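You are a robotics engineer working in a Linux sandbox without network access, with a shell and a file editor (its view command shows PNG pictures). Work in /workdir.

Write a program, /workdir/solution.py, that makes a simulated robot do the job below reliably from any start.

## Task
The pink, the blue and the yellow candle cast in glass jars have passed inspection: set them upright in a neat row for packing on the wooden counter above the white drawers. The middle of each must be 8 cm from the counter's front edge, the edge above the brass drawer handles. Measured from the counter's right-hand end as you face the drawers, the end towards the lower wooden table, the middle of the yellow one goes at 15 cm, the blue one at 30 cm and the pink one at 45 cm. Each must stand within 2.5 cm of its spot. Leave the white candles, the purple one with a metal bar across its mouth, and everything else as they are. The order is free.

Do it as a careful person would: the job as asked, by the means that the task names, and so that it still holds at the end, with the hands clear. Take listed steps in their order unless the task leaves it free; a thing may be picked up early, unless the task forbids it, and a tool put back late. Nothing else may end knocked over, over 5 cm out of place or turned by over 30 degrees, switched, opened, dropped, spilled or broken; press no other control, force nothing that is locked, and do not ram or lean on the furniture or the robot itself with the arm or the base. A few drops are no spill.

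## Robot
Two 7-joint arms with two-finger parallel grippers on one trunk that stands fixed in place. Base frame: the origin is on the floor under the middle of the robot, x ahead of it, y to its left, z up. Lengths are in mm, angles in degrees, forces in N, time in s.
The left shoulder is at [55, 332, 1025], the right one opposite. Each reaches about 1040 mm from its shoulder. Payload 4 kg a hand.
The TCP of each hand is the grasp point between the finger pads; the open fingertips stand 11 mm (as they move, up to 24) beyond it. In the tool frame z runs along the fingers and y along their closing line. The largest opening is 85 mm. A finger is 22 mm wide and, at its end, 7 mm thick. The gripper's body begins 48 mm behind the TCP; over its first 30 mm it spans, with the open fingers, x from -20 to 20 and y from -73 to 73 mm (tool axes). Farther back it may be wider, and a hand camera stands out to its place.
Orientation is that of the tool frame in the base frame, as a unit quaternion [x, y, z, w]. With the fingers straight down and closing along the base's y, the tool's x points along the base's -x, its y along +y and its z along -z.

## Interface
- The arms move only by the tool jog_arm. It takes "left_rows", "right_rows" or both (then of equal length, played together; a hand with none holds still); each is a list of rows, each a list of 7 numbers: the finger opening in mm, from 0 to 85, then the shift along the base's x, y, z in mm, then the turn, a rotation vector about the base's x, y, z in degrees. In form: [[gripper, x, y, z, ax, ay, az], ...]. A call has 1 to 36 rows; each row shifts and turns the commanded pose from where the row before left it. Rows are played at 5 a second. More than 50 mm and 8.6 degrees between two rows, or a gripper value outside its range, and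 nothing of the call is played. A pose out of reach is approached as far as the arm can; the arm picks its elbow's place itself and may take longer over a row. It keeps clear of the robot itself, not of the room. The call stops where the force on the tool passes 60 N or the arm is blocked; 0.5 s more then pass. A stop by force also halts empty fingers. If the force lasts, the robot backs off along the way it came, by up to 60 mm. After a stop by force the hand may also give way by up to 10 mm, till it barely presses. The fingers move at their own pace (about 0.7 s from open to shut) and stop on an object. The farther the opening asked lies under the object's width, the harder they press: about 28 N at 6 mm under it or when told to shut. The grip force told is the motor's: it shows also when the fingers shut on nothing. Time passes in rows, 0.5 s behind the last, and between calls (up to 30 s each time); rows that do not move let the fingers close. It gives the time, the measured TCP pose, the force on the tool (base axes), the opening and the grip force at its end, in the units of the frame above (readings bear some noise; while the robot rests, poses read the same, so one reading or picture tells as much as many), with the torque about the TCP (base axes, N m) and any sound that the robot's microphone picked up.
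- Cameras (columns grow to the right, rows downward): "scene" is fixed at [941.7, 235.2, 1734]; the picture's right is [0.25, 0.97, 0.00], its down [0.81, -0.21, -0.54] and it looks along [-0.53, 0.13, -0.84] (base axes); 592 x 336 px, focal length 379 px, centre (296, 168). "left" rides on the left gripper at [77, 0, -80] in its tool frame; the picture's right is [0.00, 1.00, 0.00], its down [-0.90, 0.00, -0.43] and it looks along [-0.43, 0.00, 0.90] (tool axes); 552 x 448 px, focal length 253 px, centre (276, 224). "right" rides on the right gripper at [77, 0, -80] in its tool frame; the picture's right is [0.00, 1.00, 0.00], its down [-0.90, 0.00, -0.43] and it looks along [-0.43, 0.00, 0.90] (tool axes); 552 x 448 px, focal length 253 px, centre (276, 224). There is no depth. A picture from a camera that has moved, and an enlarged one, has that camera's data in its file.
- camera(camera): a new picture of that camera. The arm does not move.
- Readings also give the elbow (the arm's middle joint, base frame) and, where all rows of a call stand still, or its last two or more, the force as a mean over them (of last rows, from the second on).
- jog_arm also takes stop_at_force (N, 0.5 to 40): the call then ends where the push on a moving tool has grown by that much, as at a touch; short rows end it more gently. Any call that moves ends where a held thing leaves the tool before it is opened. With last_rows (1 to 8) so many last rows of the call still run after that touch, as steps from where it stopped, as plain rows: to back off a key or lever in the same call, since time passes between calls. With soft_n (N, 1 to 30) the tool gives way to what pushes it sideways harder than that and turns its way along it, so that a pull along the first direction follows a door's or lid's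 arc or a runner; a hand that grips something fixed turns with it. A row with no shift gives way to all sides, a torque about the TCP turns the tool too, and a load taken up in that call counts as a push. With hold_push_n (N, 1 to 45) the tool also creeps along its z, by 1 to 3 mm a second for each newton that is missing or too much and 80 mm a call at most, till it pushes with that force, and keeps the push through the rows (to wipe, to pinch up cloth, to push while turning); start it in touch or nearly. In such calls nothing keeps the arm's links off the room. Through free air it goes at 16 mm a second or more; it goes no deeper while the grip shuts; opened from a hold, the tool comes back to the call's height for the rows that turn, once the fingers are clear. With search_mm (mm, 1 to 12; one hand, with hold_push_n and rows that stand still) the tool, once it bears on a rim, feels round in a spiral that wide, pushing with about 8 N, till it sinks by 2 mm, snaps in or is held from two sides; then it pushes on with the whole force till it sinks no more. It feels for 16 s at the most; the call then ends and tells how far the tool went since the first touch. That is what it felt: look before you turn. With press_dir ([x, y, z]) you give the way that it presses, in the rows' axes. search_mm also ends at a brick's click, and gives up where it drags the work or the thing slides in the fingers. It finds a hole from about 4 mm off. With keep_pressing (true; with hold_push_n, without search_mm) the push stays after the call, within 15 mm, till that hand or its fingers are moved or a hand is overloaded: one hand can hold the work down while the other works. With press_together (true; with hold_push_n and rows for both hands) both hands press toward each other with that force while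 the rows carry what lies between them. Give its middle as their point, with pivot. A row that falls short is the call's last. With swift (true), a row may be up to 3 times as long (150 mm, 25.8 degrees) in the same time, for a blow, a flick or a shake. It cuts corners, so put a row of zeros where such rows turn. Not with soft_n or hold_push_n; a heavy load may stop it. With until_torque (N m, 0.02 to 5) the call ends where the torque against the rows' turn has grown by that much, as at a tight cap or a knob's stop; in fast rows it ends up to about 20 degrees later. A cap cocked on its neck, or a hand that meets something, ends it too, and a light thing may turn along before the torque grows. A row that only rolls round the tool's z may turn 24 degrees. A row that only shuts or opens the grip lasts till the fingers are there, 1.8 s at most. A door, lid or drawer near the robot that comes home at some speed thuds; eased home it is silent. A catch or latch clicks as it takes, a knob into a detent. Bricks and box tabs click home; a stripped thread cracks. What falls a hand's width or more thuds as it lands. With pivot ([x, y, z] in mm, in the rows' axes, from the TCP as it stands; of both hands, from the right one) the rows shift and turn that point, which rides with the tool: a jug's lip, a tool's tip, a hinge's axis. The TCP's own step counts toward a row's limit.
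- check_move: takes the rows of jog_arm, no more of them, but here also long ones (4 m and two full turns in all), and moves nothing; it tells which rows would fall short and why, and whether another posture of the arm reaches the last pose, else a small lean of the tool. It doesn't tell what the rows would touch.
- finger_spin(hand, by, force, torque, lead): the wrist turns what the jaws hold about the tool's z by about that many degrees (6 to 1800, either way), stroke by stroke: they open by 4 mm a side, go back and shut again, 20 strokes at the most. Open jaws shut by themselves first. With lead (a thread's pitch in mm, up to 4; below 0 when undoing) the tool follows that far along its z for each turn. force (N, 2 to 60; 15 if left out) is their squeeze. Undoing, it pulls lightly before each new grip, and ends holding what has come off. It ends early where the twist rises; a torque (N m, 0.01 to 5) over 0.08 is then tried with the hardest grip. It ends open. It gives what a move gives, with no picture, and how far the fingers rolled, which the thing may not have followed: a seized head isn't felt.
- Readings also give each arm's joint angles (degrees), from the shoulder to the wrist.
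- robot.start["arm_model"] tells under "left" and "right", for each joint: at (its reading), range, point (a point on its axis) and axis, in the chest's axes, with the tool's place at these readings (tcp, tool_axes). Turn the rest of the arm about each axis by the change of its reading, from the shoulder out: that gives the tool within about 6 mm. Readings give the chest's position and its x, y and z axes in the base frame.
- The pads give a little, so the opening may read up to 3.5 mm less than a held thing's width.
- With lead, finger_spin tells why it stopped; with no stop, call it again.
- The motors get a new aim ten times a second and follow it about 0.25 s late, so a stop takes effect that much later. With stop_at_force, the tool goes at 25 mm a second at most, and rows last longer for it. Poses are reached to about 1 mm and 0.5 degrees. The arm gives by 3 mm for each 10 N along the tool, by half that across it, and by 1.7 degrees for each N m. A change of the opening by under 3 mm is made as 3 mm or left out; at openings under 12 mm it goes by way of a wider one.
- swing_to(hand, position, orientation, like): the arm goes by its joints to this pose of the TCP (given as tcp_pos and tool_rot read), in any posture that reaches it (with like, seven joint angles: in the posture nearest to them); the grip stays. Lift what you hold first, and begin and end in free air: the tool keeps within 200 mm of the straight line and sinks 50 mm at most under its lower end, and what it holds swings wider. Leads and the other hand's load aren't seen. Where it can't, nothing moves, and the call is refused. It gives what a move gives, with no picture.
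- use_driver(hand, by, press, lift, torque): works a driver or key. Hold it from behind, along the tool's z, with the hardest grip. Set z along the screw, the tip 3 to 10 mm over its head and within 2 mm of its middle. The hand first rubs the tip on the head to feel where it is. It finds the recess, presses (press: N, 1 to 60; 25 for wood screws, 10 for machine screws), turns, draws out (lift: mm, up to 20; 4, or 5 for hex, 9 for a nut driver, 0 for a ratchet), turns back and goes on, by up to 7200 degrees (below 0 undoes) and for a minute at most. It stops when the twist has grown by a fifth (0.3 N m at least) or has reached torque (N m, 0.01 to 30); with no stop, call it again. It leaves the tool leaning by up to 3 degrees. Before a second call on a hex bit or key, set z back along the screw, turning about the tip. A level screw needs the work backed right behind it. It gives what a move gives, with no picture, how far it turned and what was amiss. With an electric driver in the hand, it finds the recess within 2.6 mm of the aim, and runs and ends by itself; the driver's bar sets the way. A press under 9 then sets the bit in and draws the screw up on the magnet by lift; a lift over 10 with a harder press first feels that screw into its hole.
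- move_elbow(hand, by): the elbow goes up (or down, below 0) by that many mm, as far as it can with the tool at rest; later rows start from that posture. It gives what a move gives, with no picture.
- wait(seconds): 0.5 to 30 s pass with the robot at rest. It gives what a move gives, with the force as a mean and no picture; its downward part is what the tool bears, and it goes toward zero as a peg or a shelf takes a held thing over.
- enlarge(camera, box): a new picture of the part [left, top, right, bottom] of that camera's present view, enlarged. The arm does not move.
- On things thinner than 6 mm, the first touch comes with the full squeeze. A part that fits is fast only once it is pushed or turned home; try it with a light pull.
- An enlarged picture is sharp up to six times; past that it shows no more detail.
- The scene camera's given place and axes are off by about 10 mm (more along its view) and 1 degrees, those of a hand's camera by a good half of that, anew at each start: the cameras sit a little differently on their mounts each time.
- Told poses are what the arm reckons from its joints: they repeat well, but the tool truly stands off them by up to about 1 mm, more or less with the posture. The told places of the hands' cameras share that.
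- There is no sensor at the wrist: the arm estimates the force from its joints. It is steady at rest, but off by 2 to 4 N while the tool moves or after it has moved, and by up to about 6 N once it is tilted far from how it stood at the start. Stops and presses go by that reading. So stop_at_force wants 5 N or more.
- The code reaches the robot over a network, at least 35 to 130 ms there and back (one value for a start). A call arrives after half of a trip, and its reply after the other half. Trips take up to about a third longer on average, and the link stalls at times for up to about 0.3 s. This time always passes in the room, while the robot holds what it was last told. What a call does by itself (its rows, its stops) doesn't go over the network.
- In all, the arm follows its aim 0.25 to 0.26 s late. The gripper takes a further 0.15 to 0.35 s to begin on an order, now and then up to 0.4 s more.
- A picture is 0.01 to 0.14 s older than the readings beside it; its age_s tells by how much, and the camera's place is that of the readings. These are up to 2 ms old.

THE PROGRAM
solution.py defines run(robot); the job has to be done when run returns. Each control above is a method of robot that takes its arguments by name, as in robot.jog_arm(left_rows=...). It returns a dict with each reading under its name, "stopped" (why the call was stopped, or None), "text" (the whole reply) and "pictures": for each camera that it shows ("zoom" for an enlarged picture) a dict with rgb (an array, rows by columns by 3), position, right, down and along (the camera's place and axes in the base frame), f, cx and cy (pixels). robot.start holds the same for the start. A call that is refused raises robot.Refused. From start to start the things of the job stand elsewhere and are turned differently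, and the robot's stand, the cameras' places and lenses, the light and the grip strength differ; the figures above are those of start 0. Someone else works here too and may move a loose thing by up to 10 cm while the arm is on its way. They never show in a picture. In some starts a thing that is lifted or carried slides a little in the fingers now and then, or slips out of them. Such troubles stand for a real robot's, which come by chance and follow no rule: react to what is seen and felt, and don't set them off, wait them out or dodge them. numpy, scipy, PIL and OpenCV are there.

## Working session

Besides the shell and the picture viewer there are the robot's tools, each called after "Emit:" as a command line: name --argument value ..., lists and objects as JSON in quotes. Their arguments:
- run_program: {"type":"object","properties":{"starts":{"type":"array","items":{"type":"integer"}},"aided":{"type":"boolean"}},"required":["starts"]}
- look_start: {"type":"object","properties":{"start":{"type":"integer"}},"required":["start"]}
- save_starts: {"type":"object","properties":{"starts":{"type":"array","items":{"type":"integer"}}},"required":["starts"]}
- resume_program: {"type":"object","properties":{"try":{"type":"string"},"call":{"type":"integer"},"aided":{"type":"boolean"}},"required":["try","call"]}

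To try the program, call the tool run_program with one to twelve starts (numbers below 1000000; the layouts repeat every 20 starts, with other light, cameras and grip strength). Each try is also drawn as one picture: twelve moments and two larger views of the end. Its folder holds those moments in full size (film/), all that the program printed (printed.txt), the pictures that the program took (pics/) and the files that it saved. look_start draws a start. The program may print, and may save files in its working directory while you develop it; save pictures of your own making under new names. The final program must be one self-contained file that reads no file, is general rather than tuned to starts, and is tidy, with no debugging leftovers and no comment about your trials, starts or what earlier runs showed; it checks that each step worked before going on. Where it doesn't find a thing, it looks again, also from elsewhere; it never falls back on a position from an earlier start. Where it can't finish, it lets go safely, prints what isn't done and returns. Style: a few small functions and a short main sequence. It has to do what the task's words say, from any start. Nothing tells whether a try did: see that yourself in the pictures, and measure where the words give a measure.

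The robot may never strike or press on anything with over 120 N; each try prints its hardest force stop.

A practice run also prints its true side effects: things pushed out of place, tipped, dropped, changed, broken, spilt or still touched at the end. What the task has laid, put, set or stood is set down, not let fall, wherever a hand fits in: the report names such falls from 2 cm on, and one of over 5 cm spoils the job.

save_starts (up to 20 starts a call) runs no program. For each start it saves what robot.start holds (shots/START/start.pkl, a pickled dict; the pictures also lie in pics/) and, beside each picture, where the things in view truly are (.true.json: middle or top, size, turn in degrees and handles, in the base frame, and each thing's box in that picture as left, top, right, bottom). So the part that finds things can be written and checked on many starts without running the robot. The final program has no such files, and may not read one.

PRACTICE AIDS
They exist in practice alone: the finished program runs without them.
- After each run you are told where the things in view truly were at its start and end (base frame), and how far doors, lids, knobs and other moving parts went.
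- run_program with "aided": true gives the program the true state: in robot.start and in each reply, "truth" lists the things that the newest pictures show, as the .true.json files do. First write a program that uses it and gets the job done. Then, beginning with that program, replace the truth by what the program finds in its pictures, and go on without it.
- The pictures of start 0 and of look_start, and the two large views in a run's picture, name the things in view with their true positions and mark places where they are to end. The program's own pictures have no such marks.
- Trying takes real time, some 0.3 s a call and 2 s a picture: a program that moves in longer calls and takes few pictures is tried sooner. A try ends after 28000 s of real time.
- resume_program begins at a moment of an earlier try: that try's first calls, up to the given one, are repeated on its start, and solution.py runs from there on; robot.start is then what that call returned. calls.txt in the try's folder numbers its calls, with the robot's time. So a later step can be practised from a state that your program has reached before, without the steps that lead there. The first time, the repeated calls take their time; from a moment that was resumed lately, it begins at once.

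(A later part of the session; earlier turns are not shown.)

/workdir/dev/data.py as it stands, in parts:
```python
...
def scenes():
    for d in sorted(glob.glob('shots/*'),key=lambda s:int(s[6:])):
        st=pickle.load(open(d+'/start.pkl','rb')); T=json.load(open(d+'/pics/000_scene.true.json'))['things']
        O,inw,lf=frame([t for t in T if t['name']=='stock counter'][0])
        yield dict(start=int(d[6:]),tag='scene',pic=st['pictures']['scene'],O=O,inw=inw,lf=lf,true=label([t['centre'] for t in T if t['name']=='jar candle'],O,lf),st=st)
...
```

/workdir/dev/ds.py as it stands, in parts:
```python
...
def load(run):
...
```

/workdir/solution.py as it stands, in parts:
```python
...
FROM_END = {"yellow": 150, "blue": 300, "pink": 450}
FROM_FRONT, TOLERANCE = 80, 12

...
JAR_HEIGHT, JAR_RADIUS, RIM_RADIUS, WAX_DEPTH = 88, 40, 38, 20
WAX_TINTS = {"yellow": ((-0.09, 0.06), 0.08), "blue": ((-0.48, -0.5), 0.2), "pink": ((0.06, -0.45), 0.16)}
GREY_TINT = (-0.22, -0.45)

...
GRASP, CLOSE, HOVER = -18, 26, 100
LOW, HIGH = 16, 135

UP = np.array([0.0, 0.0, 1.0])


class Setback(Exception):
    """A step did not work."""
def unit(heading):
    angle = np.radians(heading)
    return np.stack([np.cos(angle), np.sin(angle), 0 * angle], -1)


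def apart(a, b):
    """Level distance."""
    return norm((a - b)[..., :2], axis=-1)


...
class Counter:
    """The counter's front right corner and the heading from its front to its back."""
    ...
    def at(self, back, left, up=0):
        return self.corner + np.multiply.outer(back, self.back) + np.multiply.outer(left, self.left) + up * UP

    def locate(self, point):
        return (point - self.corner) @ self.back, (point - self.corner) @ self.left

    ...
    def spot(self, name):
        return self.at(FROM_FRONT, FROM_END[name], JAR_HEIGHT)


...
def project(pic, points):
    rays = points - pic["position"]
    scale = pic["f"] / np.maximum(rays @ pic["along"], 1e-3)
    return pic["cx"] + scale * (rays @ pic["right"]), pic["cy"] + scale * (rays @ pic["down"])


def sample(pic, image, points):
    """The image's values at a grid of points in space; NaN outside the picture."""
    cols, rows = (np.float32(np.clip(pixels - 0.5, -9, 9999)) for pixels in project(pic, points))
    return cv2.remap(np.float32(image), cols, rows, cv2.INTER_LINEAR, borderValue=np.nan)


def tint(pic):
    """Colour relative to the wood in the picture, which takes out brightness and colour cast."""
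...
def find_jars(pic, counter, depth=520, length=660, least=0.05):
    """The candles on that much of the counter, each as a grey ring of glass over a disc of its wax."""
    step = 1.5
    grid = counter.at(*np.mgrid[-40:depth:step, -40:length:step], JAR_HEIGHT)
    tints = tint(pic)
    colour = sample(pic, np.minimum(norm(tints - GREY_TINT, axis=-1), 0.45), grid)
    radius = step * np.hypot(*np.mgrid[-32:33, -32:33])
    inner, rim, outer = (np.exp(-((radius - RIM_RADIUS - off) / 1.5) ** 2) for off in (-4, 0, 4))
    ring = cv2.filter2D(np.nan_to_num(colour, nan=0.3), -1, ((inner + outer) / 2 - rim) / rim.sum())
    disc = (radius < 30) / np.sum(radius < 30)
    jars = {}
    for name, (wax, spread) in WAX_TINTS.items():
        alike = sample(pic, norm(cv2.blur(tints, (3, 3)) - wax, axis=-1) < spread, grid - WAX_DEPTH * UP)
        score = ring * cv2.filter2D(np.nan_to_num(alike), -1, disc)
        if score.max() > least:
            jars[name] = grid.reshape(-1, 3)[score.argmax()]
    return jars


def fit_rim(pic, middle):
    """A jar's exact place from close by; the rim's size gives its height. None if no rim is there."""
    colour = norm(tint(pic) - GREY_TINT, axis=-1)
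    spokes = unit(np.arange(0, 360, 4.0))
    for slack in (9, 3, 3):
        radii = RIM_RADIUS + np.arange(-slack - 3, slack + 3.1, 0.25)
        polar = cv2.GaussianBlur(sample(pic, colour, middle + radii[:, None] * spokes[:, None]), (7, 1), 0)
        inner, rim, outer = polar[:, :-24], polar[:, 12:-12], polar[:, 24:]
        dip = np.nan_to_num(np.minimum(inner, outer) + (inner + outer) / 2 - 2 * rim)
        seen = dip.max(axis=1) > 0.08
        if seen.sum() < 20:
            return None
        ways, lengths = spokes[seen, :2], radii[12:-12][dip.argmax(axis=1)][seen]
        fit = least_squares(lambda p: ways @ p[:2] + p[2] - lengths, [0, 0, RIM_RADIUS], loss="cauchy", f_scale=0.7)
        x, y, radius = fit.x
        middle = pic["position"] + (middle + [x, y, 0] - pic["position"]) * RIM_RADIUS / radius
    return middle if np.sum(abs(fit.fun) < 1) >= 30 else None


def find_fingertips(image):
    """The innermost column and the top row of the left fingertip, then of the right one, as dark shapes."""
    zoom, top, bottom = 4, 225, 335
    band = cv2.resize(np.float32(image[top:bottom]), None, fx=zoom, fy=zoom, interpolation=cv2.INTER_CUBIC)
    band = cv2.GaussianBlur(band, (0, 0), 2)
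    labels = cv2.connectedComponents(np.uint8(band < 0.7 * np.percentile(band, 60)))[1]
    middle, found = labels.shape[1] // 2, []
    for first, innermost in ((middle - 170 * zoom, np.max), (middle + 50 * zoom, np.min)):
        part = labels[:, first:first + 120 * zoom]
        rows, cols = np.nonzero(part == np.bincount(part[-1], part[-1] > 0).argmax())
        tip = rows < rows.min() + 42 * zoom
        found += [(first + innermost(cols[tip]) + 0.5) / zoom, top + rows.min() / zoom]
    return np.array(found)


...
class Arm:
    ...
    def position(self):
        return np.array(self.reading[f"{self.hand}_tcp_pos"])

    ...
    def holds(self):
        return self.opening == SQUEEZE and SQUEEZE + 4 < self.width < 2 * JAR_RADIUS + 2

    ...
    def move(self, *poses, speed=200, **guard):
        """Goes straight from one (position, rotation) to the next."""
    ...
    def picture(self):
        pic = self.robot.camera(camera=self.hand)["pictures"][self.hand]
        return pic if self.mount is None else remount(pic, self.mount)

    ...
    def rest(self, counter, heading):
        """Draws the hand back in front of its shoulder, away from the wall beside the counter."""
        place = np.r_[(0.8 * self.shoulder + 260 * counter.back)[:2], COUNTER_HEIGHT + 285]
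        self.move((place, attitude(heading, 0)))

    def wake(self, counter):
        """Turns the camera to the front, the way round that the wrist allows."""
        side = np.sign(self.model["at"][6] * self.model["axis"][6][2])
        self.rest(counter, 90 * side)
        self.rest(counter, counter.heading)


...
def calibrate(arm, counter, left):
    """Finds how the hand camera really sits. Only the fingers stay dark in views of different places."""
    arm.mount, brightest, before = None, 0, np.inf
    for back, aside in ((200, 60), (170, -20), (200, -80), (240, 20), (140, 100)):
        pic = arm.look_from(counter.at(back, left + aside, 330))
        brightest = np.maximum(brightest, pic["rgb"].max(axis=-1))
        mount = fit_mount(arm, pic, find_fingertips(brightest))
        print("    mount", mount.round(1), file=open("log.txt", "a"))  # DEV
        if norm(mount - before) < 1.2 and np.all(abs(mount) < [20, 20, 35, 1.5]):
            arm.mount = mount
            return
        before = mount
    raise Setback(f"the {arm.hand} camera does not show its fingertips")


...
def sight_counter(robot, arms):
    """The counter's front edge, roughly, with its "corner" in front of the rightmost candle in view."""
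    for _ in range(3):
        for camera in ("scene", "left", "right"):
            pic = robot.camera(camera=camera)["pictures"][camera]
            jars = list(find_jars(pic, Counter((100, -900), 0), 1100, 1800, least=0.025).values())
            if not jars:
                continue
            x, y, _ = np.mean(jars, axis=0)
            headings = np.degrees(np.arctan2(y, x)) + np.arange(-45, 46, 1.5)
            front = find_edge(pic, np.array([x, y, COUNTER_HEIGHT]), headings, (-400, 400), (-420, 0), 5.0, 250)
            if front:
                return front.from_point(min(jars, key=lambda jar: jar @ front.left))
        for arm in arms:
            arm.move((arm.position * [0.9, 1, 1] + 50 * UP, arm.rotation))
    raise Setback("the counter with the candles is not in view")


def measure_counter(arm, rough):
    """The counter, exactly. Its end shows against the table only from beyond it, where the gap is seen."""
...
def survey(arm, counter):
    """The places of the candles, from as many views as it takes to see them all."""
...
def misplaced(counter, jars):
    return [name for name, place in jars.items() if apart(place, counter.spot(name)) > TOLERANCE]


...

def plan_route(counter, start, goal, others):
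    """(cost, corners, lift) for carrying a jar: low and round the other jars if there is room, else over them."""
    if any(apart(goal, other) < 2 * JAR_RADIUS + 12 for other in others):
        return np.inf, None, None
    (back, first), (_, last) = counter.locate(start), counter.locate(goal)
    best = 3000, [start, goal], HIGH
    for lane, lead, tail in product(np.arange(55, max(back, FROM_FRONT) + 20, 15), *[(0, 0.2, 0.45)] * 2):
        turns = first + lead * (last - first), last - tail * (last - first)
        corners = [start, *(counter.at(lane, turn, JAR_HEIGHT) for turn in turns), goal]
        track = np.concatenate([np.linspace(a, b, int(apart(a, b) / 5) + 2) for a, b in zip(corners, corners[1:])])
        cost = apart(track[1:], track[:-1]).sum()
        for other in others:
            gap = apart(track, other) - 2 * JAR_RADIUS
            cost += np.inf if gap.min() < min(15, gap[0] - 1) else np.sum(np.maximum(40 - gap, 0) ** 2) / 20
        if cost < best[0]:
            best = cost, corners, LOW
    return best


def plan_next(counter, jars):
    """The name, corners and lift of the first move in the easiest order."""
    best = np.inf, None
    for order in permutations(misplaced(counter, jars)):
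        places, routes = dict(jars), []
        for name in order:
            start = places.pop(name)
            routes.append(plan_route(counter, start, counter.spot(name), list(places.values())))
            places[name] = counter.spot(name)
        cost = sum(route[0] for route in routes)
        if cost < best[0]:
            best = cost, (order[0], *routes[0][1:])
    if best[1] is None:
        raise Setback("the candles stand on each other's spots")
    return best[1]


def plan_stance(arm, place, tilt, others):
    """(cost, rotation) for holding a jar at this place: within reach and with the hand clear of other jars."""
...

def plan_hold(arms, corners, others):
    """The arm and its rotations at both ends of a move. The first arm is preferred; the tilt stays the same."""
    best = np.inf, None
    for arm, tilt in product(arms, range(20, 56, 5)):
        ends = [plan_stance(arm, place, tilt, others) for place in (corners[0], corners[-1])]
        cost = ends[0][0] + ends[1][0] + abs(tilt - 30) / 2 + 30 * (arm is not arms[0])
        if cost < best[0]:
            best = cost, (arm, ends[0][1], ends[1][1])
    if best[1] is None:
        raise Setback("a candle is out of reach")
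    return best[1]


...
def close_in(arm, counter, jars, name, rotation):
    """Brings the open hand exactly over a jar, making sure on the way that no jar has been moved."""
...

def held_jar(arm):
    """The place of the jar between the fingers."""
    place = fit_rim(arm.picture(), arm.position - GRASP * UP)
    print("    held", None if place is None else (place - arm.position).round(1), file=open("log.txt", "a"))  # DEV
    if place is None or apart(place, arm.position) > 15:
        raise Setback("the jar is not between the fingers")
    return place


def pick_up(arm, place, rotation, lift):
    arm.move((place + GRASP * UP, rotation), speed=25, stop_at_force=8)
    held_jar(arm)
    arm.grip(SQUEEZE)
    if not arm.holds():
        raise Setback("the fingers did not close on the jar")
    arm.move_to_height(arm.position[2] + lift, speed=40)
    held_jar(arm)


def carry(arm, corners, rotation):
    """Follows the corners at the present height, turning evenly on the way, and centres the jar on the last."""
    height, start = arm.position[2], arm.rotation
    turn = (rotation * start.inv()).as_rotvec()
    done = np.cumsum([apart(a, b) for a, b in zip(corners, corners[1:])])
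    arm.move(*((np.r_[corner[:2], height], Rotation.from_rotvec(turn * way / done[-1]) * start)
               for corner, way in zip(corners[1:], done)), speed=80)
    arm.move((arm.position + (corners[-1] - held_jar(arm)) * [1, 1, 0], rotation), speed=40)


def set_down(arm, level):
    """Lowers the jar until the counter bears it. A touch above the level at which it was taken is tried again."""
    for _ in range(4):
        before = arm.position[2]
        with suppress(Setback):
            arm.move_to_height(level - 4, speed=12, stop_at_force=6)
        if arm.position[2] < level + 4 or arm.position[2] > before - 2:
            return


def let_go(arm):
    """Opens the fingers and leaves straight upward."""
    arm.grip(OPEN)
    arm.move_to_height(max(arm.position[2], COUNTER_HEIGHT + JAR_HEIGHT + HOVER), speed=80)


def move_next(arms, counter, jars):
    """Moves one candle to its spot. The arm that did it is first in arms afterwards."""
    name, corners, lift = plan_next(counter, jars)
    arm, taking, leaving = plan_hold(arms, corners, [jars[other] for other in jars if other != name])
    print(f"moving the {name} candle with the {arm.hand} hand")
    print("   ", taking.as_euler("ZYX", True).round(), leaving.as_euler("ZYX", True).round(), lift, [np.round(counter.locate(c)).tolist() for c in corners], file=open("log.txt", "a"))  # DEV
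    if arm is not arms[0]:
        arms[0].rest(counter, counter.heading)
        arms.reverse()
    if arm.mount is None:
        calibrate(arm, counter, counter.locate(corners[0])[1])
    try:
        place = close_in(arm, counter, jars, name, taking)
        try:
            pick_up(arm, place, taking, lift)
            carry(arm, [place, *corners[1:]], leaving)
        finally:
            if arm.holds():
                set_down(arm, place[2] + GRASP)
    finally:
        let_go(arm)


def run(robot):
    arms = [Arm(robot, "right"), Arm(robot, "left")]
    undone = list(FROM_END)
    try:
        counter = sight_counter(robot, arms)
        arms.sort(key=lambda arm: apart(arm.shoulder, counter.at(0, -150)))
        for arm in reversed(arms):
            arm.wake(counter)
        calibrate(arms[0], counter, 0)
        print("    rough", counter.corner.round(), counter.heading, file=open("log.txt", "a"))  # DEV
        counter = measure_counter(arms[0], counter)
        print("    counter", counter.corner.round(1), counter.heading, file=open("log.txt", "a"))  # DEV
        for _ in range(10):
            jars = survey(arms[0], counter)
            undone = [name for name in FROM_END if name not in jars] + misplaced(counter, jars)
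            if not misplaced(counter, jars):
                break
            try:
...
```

View /workdir/dev/m.png

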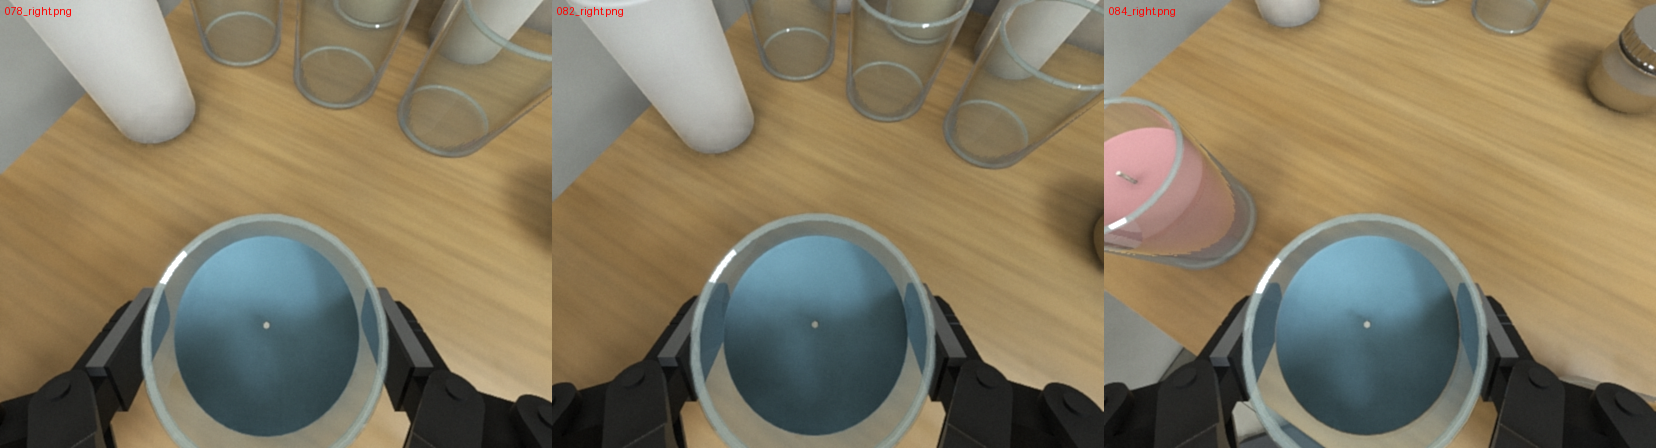

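```bash
cd /workdir && python3 - <<'E'
s=open('solution.py').read()
def swap(a,b,new):
    global s
    s=s.replace(s[s.index(a):s.index(b)],new)
def rep(a,b):
    global s
    assert s.count(a)==1,(a,s.count(a))
    s=s.replace(a,b)
rep("FROM_FRONT, TOLERANCE = 80, 12","FROM_FRONT, TOLERANCE = 80, 10")
rep('''WAX_TINTS = {"yellow": ((-0.09, 0.06), 0.08), "blue": ((-0.48, -0.5), 0.2), "pink": ((0.06, -0.45), 0.16)}
''','''WAX_TINTS = {  # middle and spread, which takes in overexposed wax
    "yellow": ((-0.14, 0.04), (0.12, 0.13)),
    "blue": ((-0.48, -0.5), (0.2, 0.2)),
    "pink": ((0.02, -0.44), (0.18, 0.15)),
}
''')
rep("norm(cv2.blur(tints, (3, 3)) - wax, axis=-1) < spread","norm((cv2.blur(tints, (3, 3)) - wax) / spread, axis=-1) < 1")
swap('def fit_rim','def find_fingertips','''def fit_rim(pic, middle):
    """A jar's exact place from close by; the rim's size gives its height. None if no rim is near middle."""
    colour = norm(tint(pic) - GREY_TINT, axis=-1)
    spokes, view = unit(np.arange(0, 360, 5.0)), middle - pic["position"]
    offsets = np.mgrid[-6:7, -6:7, -9:10].reshape(3, -1).T @ [(1, 0, 0), (0, 1, 0), 1.5 * view / view[2]]
    for step in (2, 0.25):
        tried = middle + step * offsets
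        inner, rim, outer = (sample(pic, colour, tried[:, None] + (RIM_RADIUS + off) * spokes) for off in (-3, 0, 3))
        dip = np.nan_to_num(np.minimum(inner, outer) + outer - 2 * rim)
        score = np.tanh(np.maximum(dip, 0) / 0.3).mean(axis=1)
        middle = tried[score.argmax()]
    return middle if score.max() > 0.3 else None


''')
rep("((200, 60), (170, -20), (200, -80), (240, 20), (140, 100))","((200, 60), (170, -20), (200, -80), (240, 20), (150, -140))")
swap('def plan_route','def plan_next','''def subdivide(corners, step):
    legs = (np.linspace(a, b, int(apart(a, b) / step) + 2)[1:] for a, b in zip(corners, corners[1:]))
    return np.concatenate([corners[:1], *legs])


def plan_route(counter, start, goal, others):
    """(cost, stops, lift) for carrying a jar: low and round the other jars if there is room, else over them."""
    if any(apart(goal, other) < 2 * JAR_RADIUS + 12 for other in others):
        return np.inf, None, None
    first, last = counter.locate(start)[1], counter.locate(goal)[1]
    best = 3000, np.array([start, goal]), HIGH
    for lane, lead, tail in product(LANES, *[(0, 0.2, 0.45)] * 2):
        turns = first + lead * (last - first), last - tail * (last - first)
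        corners = [start, *(counter.at(lane, turn, JAR_HEIGHT) for turn in turns), goal]
        track = subdivide(corners, 5)
        cost = apart(track[1:], track[:-1]).sum()
        for other in others:
            gap = apart(track, other) - 2 * JAR_RADIUS
            cost += np.inf if gap.min() < min(15, gap[0] - 1) else np.sum(np.maximum(40 - gap, 0) ** 2) / 20
        if cost < best[0]:
            best = cost, subdivide(corners, 70), LOW
    return best


''')
rep("LOW, HIGH = 16, 135\n","LOW, HIGH = 16, 135\n\n# Distances from the front edge at which a jar may travel along the counter: along the row or just behind it.\nLANES = range(55, 225, 15)\n")
rep('"""The name, corners and lift of','"""The name, stops and lift of')
rep("def plan_hold(arms, corners, others):","def plan_hold(arms, stops, others):")
rep("for place in (corners[0], corners[-1])]","for place in (stops[0], stops[-1])]")
swap('def held_jar','def pick_up','''def held_jar(arm):
    """The place of the jar, which has to be between the fingers, about as deep as it was taken."""
    expected = arm.position - GRASP * UP
    place = fit_rim(arm.picture(), expected)
    print("    held", None if place is None else (place - arm.position).round(1), file=open("log.txt", "a"))  # DEV
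    if place is None or norm(place - expected) > 9:
        raise Setback("the jar does not sit properly between the fingers")
    return place


''')
swap('def carry','def set_down','''def carry(arm, stops, rotation):
    """Goes from stop to stop, turning evenly and checking the hold at each, and centres the jar on the last."""
    height, start = arm.position[2], arm.rotation
    turn = (rotation * start.inv()).as_rotvec()
    ways = np.cumsum(apart(stops[1:], stops[:-1]))
    for stop, way in zip(stops[1:], ways):
        arm.move((np.r_[stop[:2], height], Rotation.from_rotvec(turn * way / ways[-1]) * start), speed=80)
        place = held_jar(arm)
    arm.move((arm.position + (stops[-1] - place) * [1, 1, 0], rotation), speed=40)


''')
s=s[:s.index('def move_next')]+'''def move_next(arms, counter, jars):
    """Moves one candle to its spot. The arm that did it is first in arms afterwards."""
    if len(jars) < len(FROM_END):
        arms[0].mount = None
        raise Setback("a candle is not to be seen")
    name, stops, lift = plan_next(counter, jars)
    arm, taking, leaving = plan_hold(arms, stops, [jars[other] for other in jars if other != name])
    print(f"moving the {name} candle with the {arm.hand} hand")
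    print("   ", name, arm.hand, taking.as_euler("ZYX", True).round(), leaving.as_euler("ZYX", True).round(), lift, [np.round(counter.locate(c)).astype(int).tolist() for c in stops], file=open("log.txt", "a"))  # DEV
    if arm is not arms[0]:
        arms[0].rest(counter, counter.heading)
        arms.reverse()
        calibrate(arm, counter, FROM_END["blue"])
    try:
        place = close_in(arm, counter, jars, name, taking)
        pick_up(arm, place, taking, lift)
        carry(arm, stops, leaving)
    finally:
        if arm.holds():
            set_down(arm, place[2] + GRASP)
        let_go(arm)


def run(robot):
    arms = [Arm(robot, "right"), Arm(robot, "left")]
    undone = list(FROM_END)
    try:
        counter = sight_counter(robot, arms)
        arms.sort(key=lambda arm: apart(arm.shoulder, counter.at(0, -200)))
        for arm in reversed(arms):
            arm.wake(counter)
        calibrate(arms[0], counter, 0)
        print("    rough", counter.corner.round(), counter.heading, file=open("log.txt", "a"))  # DEV
        counter = measure_counter(arms[0], counter)
        print("    counter", counter.corner.round(1), counter.heading, file=open("log.txt", "a"))  # DEV
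        for tries_left in range(14, -1, -1):
            if arms[0].mount is None:
                calibrate(arms[0], counter, 200)
            jars = survey(arms[0], counter)
            undone = [name for name in FROM_END if name not in jars] + misplaced(counter, jars)
            if not undone or not tries_left:
                break
            try:
                move_next(arms, counter, jars)
            except Setback as setback:
                print(f"{setback}; looking again")
        arms[0].rest(counter, counter.heading)
    except (Setback, robot.Refused) as problem:
        print(f"giving up: {problem}")
    print(f"not done: {', '.join(undone)}" if undone else "all three candles stand on their spots")
'''
open('solution.py','w').write(s)
E
cat > dev/t13.py <<'E'
"""find_jars scores at true and false places over the pictures of the runs."""
from ds import *
from solution import *
from multiprocessing import Pool
import data
cv2.setNumThreads(1)
def scores(pic, counter, depth=520, length=660):
    step = 1.5
    grid = counter.at(*np.mgrid[-40:depth:step, -40:length:step], JAR_HEIGHT)
    tints = tint(pic)
    colour = sample(pic, np.minimum(norm(tints - GREY_TINT, axis=-1), 0.45), grid)
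    radius = step * np.hypot(*np.mgrid[-32:33, -32:33])
    inner, rim, outer = (np.exp(-((radius - RIM_RADIUS - off) / 1.5) ** 2) for off in (-4, 0, 4))
    ring = cv2.filter2D(np.nan_to_num(colour, nan=0.3), -1, ((inner + outer) / 2 - rim) / rim.sum())
    disc = (radius < 30) / np.sum(radius < 30)
    for name, (wax, spread) in WAX_TINTS.items():
        alike = sample(pic, norm((cv2.blur(tints, (3, 3)) - wax)/spread, axis=-1) < 1, grid - WAX_DEPTH * UP)
        yield name, grid, ring * cv2.filter2D(np.nan_to_num(alike), -1, disc)
def one(run):
    d=load(run); out=[]
    if not d: return out
    C=d['C']; first={k:C.at(*v,88) for k,v in d['J'][0].items()}; last={k:C.at(*v,88) for k,v in {**{k:(80,v) for k,v in FROM_END.items()},**d['J'][-1]}.items()}
    for f,places in [(f,first) for f in d['fs'][:6]]+[(f,last) for f in d['fs'][-(6 if run.endswith('011_start8') else 1):]]:
        p=d['pic'](f)
        for k,grid,sc in scores(p,C):
            near=apart(grid,places[k])<10; far=apart(grid,places[k])>20
            c,r=project(p,places[k]+40*unit(np.arange(0,360,30.)))
            vis=c.min()>0 and c.max()<552 and r.min()>0 and r.max()<260
            out.append((k,f,vis,sc[near].max(),sc[far].max(),np.round(C.locate(grid[far][sc[far].argmax()])-np.array(C.locate(places[k])))))
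    return out
def sc1(e):
    out=[]
    for k,grid,sc in scores(e['pic'],Counter((100,-900),0),1100,1800):
        dd=apart(grid,e['true'][k]); out.append((k,e['start'],sc[dd<45].max(),sc[dd>70].max()))
    return out
if __name__=='__main__':
    runs=[r for r in sorted(glob.glob(sys.argv[1] if len(sys.argv)>1 else 'runs/0*')) if int(r[5:8])>=9]
    O=sum(Pool().map(one,runs),[])
    for k in FROM_END:
        v=np.array([o[3] for o in O if o[0]==k and o[2]]); print(k,'true',len(v),np.percentile(v,[0,2,10,50]).round(3).tolist(),'false',np.percentile([o[4] for o in O if o[0]==k],[50,90,99,100]).round(3).tolist())
    print(*sorted([o for o in O if o[2]],key=lambda o:o[3])[:5],sep='\n'); print(*sorted(O,key=lambda o:-o[4])[:6],sep='\n')
    if len(sys.argv)==1:
      O=sum(Pool().map(sc1,[{k:e[k] for k in ('pic','true','start')} for e in data.scenes()]),[])
      for k in FROM_END: print('scene',k,np.percentile([o[2] for o in O if o[0]==k],[0,10,50]).round(3).tolist(),np.percentile([o[3] for o in O if o[0]==k],[50,90,100]).round(3).tolist())
E
python3 dev/t13.py
```

```text
yellow true 108 [0.044, 0.098, 0.131, 0.174] false [0.011, 0.014, 0.017, 0.018]
blue true 52 [0.137, 0.141, 0.151, 0.164] false [0.015, 0.023, 0.028, 0.03]
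pink true 79 [0.072, 0.113, 0.126, 0.184] false [0.01, 0.016, 0.023, 0.025]
('yellow', 'runs/011_start8/pics/119_left.png', np.True_, np.float32(0.04403103), np.float32(0.00469174), array([15., 14.]))
('yellow', 'runs/011_start8/pics/122_left.png', np.True_, np.float32(0.0678459), np.float32(0.0051821447), array([-15.,  50.]))
('pink', 'runs/011_start8/pics/011_left.png', np.True_, np.float32(0.0724522), np.float32(0.011250487), array([-20.,   0.]))
('yellow', 'runs/011_start8/pics/115_left.png', np.True_, np.float32(0.09697337), np.float32(0.009210974), array([-12.,  17.]))
('yellow', 'runs/011_start8/pics/009_left.png', np.True_, np.float32(0.10355664), np.float32(0.0065006954), array([-14., -26.]))
('blue', 'runs/011_start12/pics/092_right.png', np.True_, np.float32(0.17647424), np.float32(0.029940592), array([  38., -301.]))
('blue', 'runs/010_start36/pics/009_right.png', np.False_, np.float32(0.10127317), np.float32(0.028075797), array([ -3., -28.]))
('blue', 'runs/011_start8/pics/115_left.png', np.True_, np.float32(0.16025673), np.float32(0.027791357), array([ -19., -310.]))
('blue', 'runs/011_start12/pics/009_right.png', np.True_, np.float32(0.15941125), np.float32(0.026509853), array([ -0., -22.]))
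('blue', 'runs/011_start8/pics/015_left.png', np.True_, np.float32(0.16721967), np.float32(0.02572045), array([-103., -375.]))
('blue', 'runs/010_start5/pics/009_right.png', np.True_, np.float32(0.16689815), np.float32(0.025501618), array([  3., -22.]))
scene yellow [0.014, 0.043, 0.077] [0.004, 0.017, 0.02]
scene blue [0.046, 0.052, 0.074] [0.003, 0.005, 0.014]
scene pink [0.014, 0.068, 0.122] [0.003, 0.013, 0.022]
```

```bash
cd /workdir && sed -i 's/least=0.025/least=0.033/' solution.py && cat > dev/t14.py <<'E'
from ds import *
from solution import *
import data,collections,types,time
from multiprocessing import Pool
def sim(a):
    e,seed=a; rs=np.random.RandomState(seed)
    rob=types.SimpleNamespace(start=e['st']); arms=[Arm(rob,'right'),Arm(rob,'left')]
    C=Counter(e['O'],np.degrees(np.arctan2(e['inw'][1],e['inw'][0])))
    arms.sort(key=lambda arm: apart(arm.shoulder, C.at(0, -200)))
    jars={k:v+44*UP for k,v in e['true'].items()}; victim=rs.choice(list(jars)); ev=[]; first=arms[0]
    for _ in range(8):
        if not misplaced(C,jars): break
        try:
            name,stops,lift=plan_next(C,jars)
            if name==victim:
                while 1:
                    p=jars[name]+rs.uniform(50,100)*unit(rs.uniform(0,360)); u,v=C.locate(p)
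                    if u>40 and v>38 and all(apart(p,jars[o])>86 for o in jars if o!=name): break
                jars[name]=p; victim=None; continue
            arm,r0,r1=plan_hold(arms,stops,[jars[o] for o in jars if o!=name])
        except Setback as s:
            ev.append(str(s)); break
        if lift==HIGH: ev.append('HIGH')
        if arm is not arms[0]: arms.reverse(); ev.append('switch')
        c=max(plan_stance(arm,p,-r0.as_euler('ZYX',True)[1],[jars[o] for o in jars if o!=name])[0] for p in (stops[0],stops[-1]))
        if c>60: ev.append('tight')
        if ev and len(ev)<3 and not any(isinstance(x,dict) for x in ev): ev.append({k:np.round(C.locate(p)).astype(int).tolist() for k,p in jars.items()})
        jars[name]=C.spot(name)
    else: ev.append('loop')
    if ev and not any(isinstance(x,dict) for x in ev): ev.append({k:np.round(C.locate(p)).astype(int).tolist() for k,p in jars.items()})
    return e['start'],ev
if __name__=='__main__':
    E=[dict(start=e['start'],O=e['O'],inw=e['inw'],true=e['true'],st={k:v for k,v in e['st'].items() if k!='pictures'}) for e in data.scenes() if e['start']<20]
    t0=time.time(); R=Pool().map(sim,[(e,1000*e['start']+s) for e in E for s in range(20)]); print(time.time()-t0,len(R))
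    print(collections.Counter(x for _,ev in R for x in ev if isinstance(x,str)))
    for r in [r for r in R if r[1]][:30]: print(r)
E
python3 dev/t14.py
```

```text
159.67824292182922 400
Counter({'switch': 28, 'tight': 2, 'a candle is out of reach': 1})
(1, ['switch', {'pink': [80, 450], 'yellow': [80, 150], 'blue': [255, 407]}])
(3, ['switch', {'pink': [256, 133], 'yellow': [243, 240], 'blue': [223, 380]}])
(3, ['switch', {'pink': [80, 450], 'yellow': [80, 150], 'blue': [189, 449]}])
(3, ['switch', {'pink': [80, 450], 'yellow': [80, 150], 'blue': [312, 341]}])
(3, ['switch', {'pink': [80, 450], 'yellow': [80, 150], 'blue': [161, 392]}])
(3, ['switch', {'pink': [80, 450], 'yellow': [80, 150], 'blue': [191, 454]}])
(3, ['switch', {'pink': [80, 450], 'yellow': [80, 150], 'blue': [186, 428]}])
(3, ['switch', {'pink': [80, 450], 'yellow': [80, 150], 'blue': [204, 443]}])
(4, ['switch', {'pink': [80, 450], 'yellow': [80, 150], 'blue': [252, 459]}])
(4, ['switch', {'pink': [80, 450], 'yellow': [80, 150], 'blue': [272, 426]}])
(4, ['a candle is out of reach', {'pink': [80, 450], 'yellow': [337, 299], 'blue': [80, 300]}])
(6, ['switch', {'pink': [80, 450], 'yellow': [80, 150], 'blue': [268, 374]}])
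(6, ['switch', {'pink': [80, 450], 'yellow': [80, 150], 'blue': [274, 411]}])
(6, ['switch', {'pink': [80, 450], 'yellow': [80, 150], 'blue': [264, 431]}])
(6, ['switch', {'pink': [80, 450], 'yellow': [80, 150], 'blue': [281, 347]}])
(6, ['switch', {'pink': [80, 450], 'yellow': [80, 150], 'blue': [296, 379]}])
(6, ['switch', {'pink': [80, 450], 'yellow': [304, 311], 'blue': [80, 300]}])
(6, ['switch', {'pink': [80, 450], 'yellow': [80, 150], 'blue': [239, 457]}])
(7, ['tight', {'pink': [80, 450], 'yellow': [242, 276], 'blue': [190, 353]}])
(12, ['switch', {'pink': [80, 450], 'yellow': [80, 150], 'blue': [286, 406]}])
(12, ['switch', {'pink': [80, 450], 'yellow': [282, 309], 'blue': [226, 380]}])
(12, ['switch', 'tight', {'pink': [80, 450], 'yellow': [272, 307], 'blue': [226, 380]}])
(12, ['switch', {'pink': [80, 450], 'yellow': [80, 150], 'blue': [315, 387]}])
(13, ['switch', {'pink': [80, 450], 'yellow': [266, 336], 'blue': [190, 406]}])
(13, ['switch', {'pink': [80, 450], 'yellow': [80, 150], 'blue': [180, 469]}])
(14, ['switch', {'pink': [269, 153], 'yellow': [261, 240], 'blue': [241, 380]}])
(14, ['switch', {'pink': [80, 450], 'yellow': [80, 150], 'blue': [326, 383]}])
(14, ['switch', {'pink': [80, 450], 'yellow': [80, 150], 'blue': [165, 400]}])
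(14, ['switch', {'pink': [80, 450], 'yellow': [80, 150], 'blue': [175, 453]}])
(16, ['switch', {'pink': [80, 450], 'yellow': [80, 150], 'blue': [160, 402]}])
```

```bash
cd /workdir && sed -i 's/product(arms, range(20, 56, 5))/product(arms, range(20, 61, 5))/' solution.py && cp solution.py dev/sol_v2.py && python3 - <<'E'
s=open('solution.py').read()
s=s.replace("+ 30 * (arm is not arms[0])","- 100 * (arm.hand == 'left')")
open('solution.py','w').write(s)
E
```

```text
(no output)
```

Emit:
run_program --starts '[4,3,16,13]'

```text
start 4: the program ran to its end; ended at 125 s after 108 calls; force stops 0; side effects: none; picture: runs/012_start4/film.png
truly, at the start (base frame, mm): jar candle middle [862.0, -50.0, 939.0], turned -180.0 degrees; stock counter top [730.0, 20.0, 895.0], turned -180.0 degrees; jar candle middle [842.0, 90.0, 939.0], turned -180.0 degrees; jar candle middle [694.0, -244.0, 939.0], turned -16.0 degrees
truly, at the end (base frame, mm): jar candle middle [682.0, -144.0, 939.0], turned 168.0 degrees; stock counter top [730.0, 20.0, 895.0], turned -180.0 degrees; jar candle middle [681.0, 5.0, 939.0], turned 176.0 degrees; jar candle middle [681.0, 155.0, 939.0], turned 10.0 degrees
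truly, parts that move: top stock drawers stock drawer slides from 0 (shut) to 475 (open) mm: 0 at the start, 0 to 0 on the way, 0 at the end; table drawer slides from 0 (shut) to 320 (open) mm: 0 at the start, 0 to 0 on the way, 0 at the end
moving the pink candle with the left hand
moving the yellow candle with the left hand
moving the blue candle with the left hand
a candle is no longer where it was; looking again
moving the blue candle with the left hand
all three candles stand on their spots

start 3: the program ran to its end; ended at 120 s after 102 calls; force stops 0; side effects: none; picture: runs/012_start3/film.png
truly, at the start (base frame, mm): jar candle middle [843.0, 0.0, 939.0], turned -180.0 degrees; stock counter top [730.0, 70.0, 895.0], turned -180.0 degrees; jar candle middle [823.0, 140.0, 939.0], turned -180.0 degrees; jar candle middle [810.0, -149.0, 939.0], turned 114.0 degrees
truly, at the end (base frame, mm): jar candle middle [677.0, -89.0, 939.0], turned 169.0 degrees; stock counter top [730.0, 70.0, 895.0], turned -180.0 degrees; jar candle middle [679.0, 61.0, 939.0], turned 170.0 degrees; jar candle middle [679.0, 211.0, 939.0], turned 136.0 degrees
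truly, parts that move: top stock drawers stock drawer slides from 0 (shut) to 475 (open) mm: 0 at the start, 0 to 0 on the way, 0 at the end
moving the pink candle with the left hand
moving the yellow candle with the left hand
moving the blue candle with the left hand
all three candles stand on their spots

start 16: the program ran to its end; ended at 129 s after 102 calls; force stops 0; side effects: none; picture: runs/012_start16/film.png
truly, at the start (base frame, mm): jar candle middle [757.0, 0.0, 939.0], turned 180.0 degrees; stock counter top [630.0, 70.0, 895.0], turned 180.0 degrees; jar candle middle [737.0, 140.0, 939.0], turned 180.0 degrees; jar candle middle [576.0, -193.0, 939.0], turned -113.0 degrees
truly, at the end (base frame, mm): jar candle middle [579.0, -88.0, 939.0], turned 166.0 degrees; stock counter top [630.0, 70.0, 895.0], turned 180.0 degrees; jar candle middle [578.0, 62.0, 939.0], turned 168.0 degrees; jar candle middle [578.0, 211.0, 939.0], turned -90.0 degrees
truly, parts that move: top stock drawers stock drawer slides from 0 (shut) to 475 (open) mm: 0 at the start, 0 to 0 on the way, 0 at the end; table drawer slides from 0 (shut) to 320 (open) mm: 0 at the start, 0 to 0 on the way, 0 at the end
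moving the pink candle with the left hand
moving the yellow candle with the left hand
moving the blue candle with the left hand
all three candles stand on their spots

start 13: the program ran to its end; ended at 143 s after 118 calls; force stops 0; side effects: none; picture: runs/012_start13/film.png
truly, at the start (base frame, mm): jar candle middle [760.0, -24.0, 939.0], turned -180.0 degrees; stock counter top [680.0, 20.0, 895.0], turned -180.0 degrees; jar candle middle [740.0, 116.0, 939.0], turned -180.0 degrees; jar candle middle [624.0, -251.0, 939.0], turned -115.0 degrees
truly, at the end (base frame, mm): jar candle middle [629.0, -139.0, 939.0], turned 167.0 degrees; stock counter top [680.0, 20.0, 895.0], turned -180.0 degrees; jar candle middle [630.0, 11.0, 939.0], turned 174.0 degrees; jar candle middle [630.0, 162.0, 939.0], turned -86.0 degrees
truly, parts that move: top stock drawers stock drawer slides from 0 (shut) to 475 (open) mm: 0 at the start, 0 to 0 on the way, 0 at the end; table drawer slides from 0 (shut) to 320 (open) mm: 0 at the start, 0 to 0 on the way, 0 at the end; second stock drawers stock drawer slides from 0 (shut) to 475 (open) mm: 0 at the start, 0 to 0 on the way, 0 at the end
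moving the pink candle with the left hand
moving the yellow candle with the left hand
moving the blue candle with the left hand
the jar does not sit properly between the fingers; looking again
moving the blue candle with the left hand
all three candles stand on their spots
```

```bash
cd /workdir && cp dev/sol_v2.py solution.py; for r in runs/012_*; do echo $r; grep '^    left' $r/log.txt | python3 -c "
import sys,re,numpy as np
E=[];F=[]
for l in sys.stdin:
    b=re.findall(r'\[([^\]]*)\]',l); E.append([float(x) for x in b[2].split(',')]); F.append([float(x) for x in b[1].split(',')])
E=np.array(E);print(' elbow',E.min(0),E.max(0),'force',np.abs(F).max(0))"; done; tail -48 runs/012_start13/log.txt | head -26 | cut -c1-140; ls runs/012_start13/pics | grep png | tail -16 | tr '\n' ' '
```

```text
runs/012_start13
 elbow [  10.  107. 1289.] [ 355.1  357.  1442.1] force [3.  2.6 7.6]
runs/012_start16
 elbow [-1.0000e+00  1.9200e+02  1.2829e+03] [ 387.1  373.  1441. ] force [1.7 2.2 4. ]
runs/012_start3
 elbow [   0.   186.1 1245. ] [ 409.9  362.  1442.1] force [2.4 3.1 8.2]
runs/012_start4
 elbow [   8.2  123.1 1256.8] [ 389.1  352.  1443. ] force [2.  2.3 4.9]
    left 87.2 [ 628.8 -139.9  982.6] 77.5 22.1 [1.4, 2.6, -3.8] [291.1, 168.0, 1337.1] 
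    held [-0.3  0.6 16.5]
    left 88.3 [ 629.6 -139.1  982.4] 77.5 22.2 [0.0, 2.0, -4.0] [292.0, 168.0, 1337.1] 
    left 91.0 [ 629.3 -139.8  966.5] 77.5 22.2 [0.5, 0.7, 0.0] [294.0, 165.0, 1332.9] stopped in row 9 (left hand): the force on the tool ch
    left 92.7 [ 629.3 -139.8  966.5] 85.1 0.1 [0.0, 1.0, 0.4] [294.9, 164.9, 1332.9] 
    left 94.9 [ 629.3 -139.8 1083.1] 85.1 0.0 [1.8, 0.0, -3.6] [281.2, 173.9, 1346.9] 
    left 97.4 [ 525.7   13.8 1191.1] 85.1 0.0 [0.0, 0.3, -0.8] [183.0, 268.0, 1422.0] 
    jars {'yellow': [82.0, 147.0], 'blue': [191.0, 404.0], 'pink': [80.0, 449.0]}
    blue left [-18. -30. 180.] [-30. -30. 180.] 16 [[191, 404], [160, 357], [160, 347], [120, 323], [80, 300]]
    left 100.5 [ 739.8  115.5 1084.8] 85.1 0.0 [1.5, -0.4, -0.5] [295.1, 266.8, 1367.9] 
    rim [740.7 115.3 984.1]
    left 102.0 [ 741.   114.9 1010.3] 85.1 0.0 [0.1, 0.9, 0.1] [307.1, 262.1, 1359.0] 
    rim [740.  115.7 983.8]
    left 104.8 [739.9 116.4 965.7] 85.1 0.1 [0.5, 0.1, 0.1] [318.0, 260.0, 1350.0] 
    held [ 0.4 -1.2 17.6]
    left 107.5 [739.7 116.  966.1] 78.9 24.5 [-1.2, -1.2, 1.9] [318.0, 260.0, 1350.0] 
    left 108.8 [740.4 116.3 980.7] 78.9 24.4 [1.8, -0.5, -6.2] [314.0, 261.9, 1353.1] 
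    held [ 0.1 -0.2 17.6]
    left 110.4 [709.5  67.6 982.2] 79.1 24.5 [3.0, 0.5, -0.5] [297.0, 246.0, 1362.2] 
    held [ 0.9 -0.3  0.8]
    left 112.0 [709.4  67.6 982.2] 79.1 24.7 [1.6, 0.7, -0.1] [297.0, 246.0, 1362.2] stopped in row 4 (left hand): the force on the tool cha
    left 113.4 [709.4  67.6 982.2] 85.1 0.1 [1.3, 0.4, -1.0] [297.0, 246.0, 1362.2] 
    left 115.4 [ 709.5   67.9 1082.6] 85.1 0.1 [0.5, 0.1, -2.6] [280.9, 252.9, 1375.0] 
    left 117.2 [ 525.2   14.3 1191.6] 85.1 0.1 [0.6, 0.8, -1.1] [181.1, 268.8, 1423.1] 
    jars {'yellow': [82.0, 147.0], 'blue': [163.0, 356.0], 'pink': [80.0, 449.0]}
    blue left [-22. -30. 180.] [-30. -30. 180.] 16 [[163, 356], [115, 331], [115, 325], [80, 300]]
088_left.png 096_left.png 098_left.png 100_left.png 103_left.png 106_left.png 109_left.png 115_left.png 117_left.png 119_left.png 122_left.png 125_left.png 127_left.png 129_left.png 132_left.png 139_left.png 
```

View /workdir/runs/012_start13/film.png

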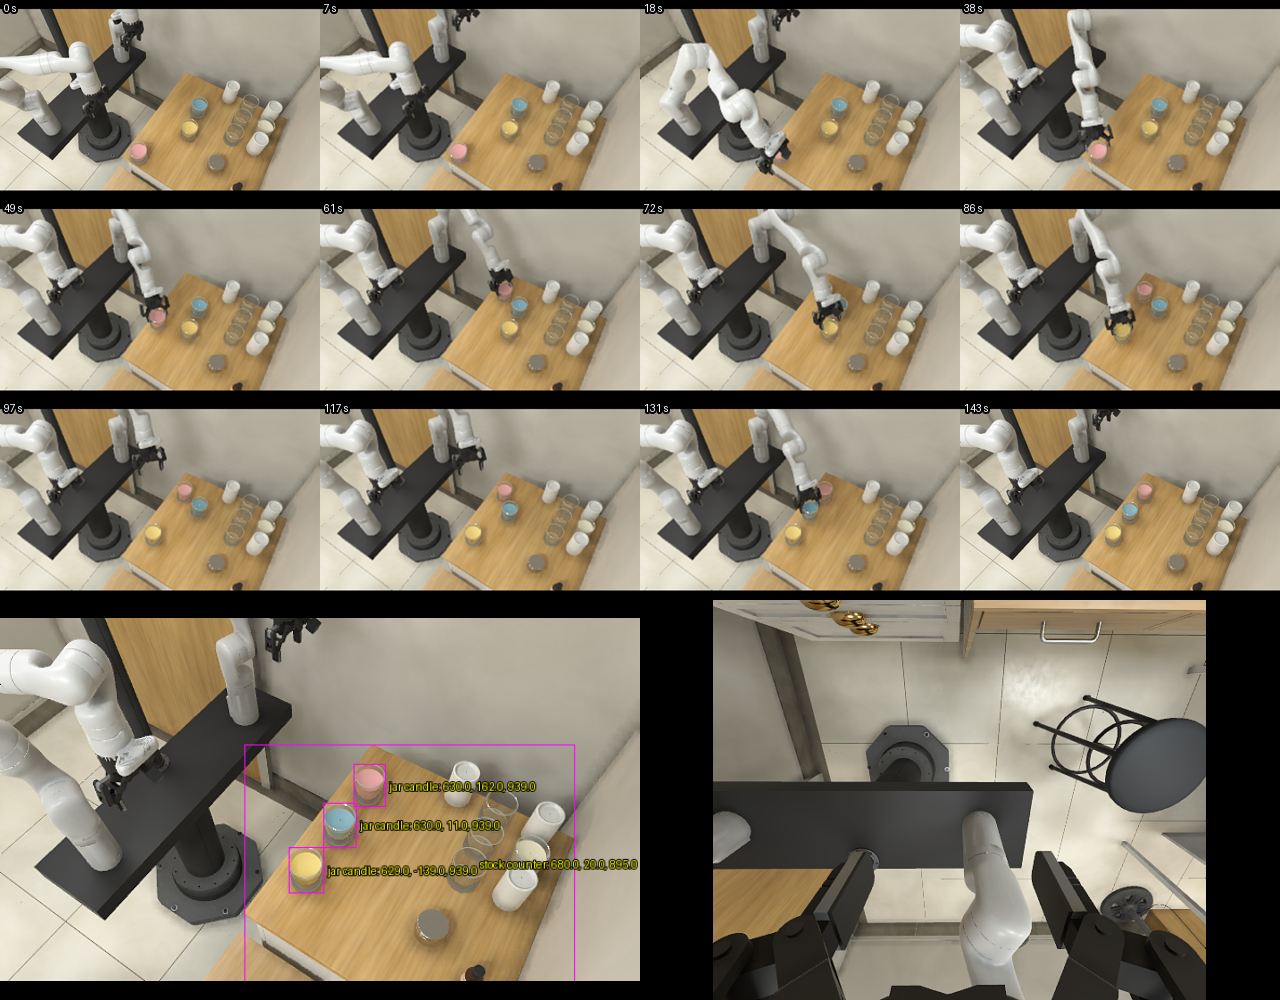

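```bash
cd /workdir && python3 - <<'E'
s=open('solution.py').read()
s=s.replace("best = 3000, np.array([start, goal]), HIGH","best = 0, np.array([start, goal]), HIGH")
open('solution.py','w').write(s)
E
```

```text
(no output)
```

Emit:
run_program --starts '[4,8]'

```text
start 4: the program ran to its end; ended at 141 s after 71 calls; force stops 0; side effects: none; picture: runs/013_start4/film.png
truly, at the start (base frame, mm): jar candle middle [862.0, -50.0, 939.0], turned -180.0 degrees; stock counter top [730.0, 20.0, 895.0], turned -180.0 degrees; jar candle middle [842.0, 90.0, 939.0], turned -180.0 degrees; jar candle middle [694.0, -244.0, 939.0], turned -16.0 degrees
truly, at the end (base frame, mm): jar candle middle [682.0, -142.0, 939.0], turned 124.0 degrees; stock counter top [730.0, 20.0, 895.0], turned -180.0 degrees; jar candle middle [684.0, 11.0, 939.0], turned -176.0 degrees; jar candle middle [681.0, 159.0, 939.0], turned -27.0 degrees
truly, parts that move: top stock drawers stock drawer slides from 0 (shut) to 475 (open) mm: 0 at the start, 0 to 0 on the way, 0 at the end; second stock drawers stock drawer slides from 0 (shut) to 475 (open) mm: 0 at the start, 0 to 0 on the way, 0 at the end; table drawer slides from 0 (shut) to 320 (open) mm: 0 at the start, 0 to 0 on the way, 0 at the end
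moving the yellow candle with the right hand
moving the blue candle with the right hand
moving the pink candle with the right hand
all three candles stand on their spots

start 8: the program ran to its end; ended at 152 s after 86 calls; force stops 0; side effects: none; picture: runs/013_start8/film.png
truly, at the start (base frame, mm): jar candle middle [665.0, 523.0, 939.0], turned -135.0 degrees; stock counter top [537.0, 495.0, 895.0], turned -135.0 degrees; jar candle middle [552.0, 608.0, 939.0], turned -135.0 degrees; jar candle middle [728.0, 418.0, 939.0], turned 87.0 degrees; pillar candle middle [502.0, 799.0, 954.0], turned -135.0 degrees
truly, at the end (base frame, mm): jar candle middle [616.0, 349.0, 939.0], turned -151.0 degrees; stock counter top [537.0, 495.0, 895.0], turned -135.0 degrees; jar candle middle [509.0, 456.0, 939.0], turned -149.0 degrees; jar candle middle [403.0, 562.0, 939.0], turned 113.0 degrees
truly, parts that move: top stock drawers stock drawer slides from 0 (shut) to 475 (open) mm: 0 at the start, 0 to 0 on the way, 0 at the end; second stock drawers stock drawer slides from 0 (shut) to 475 (open) mm: 0 at the start, 0 to 0 on the way, 0 at the end
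moving the yellow candle with the left hand
moving the blue candle with the left hand
moving the pink candle with the left hand
all three candles stand on their spots
```

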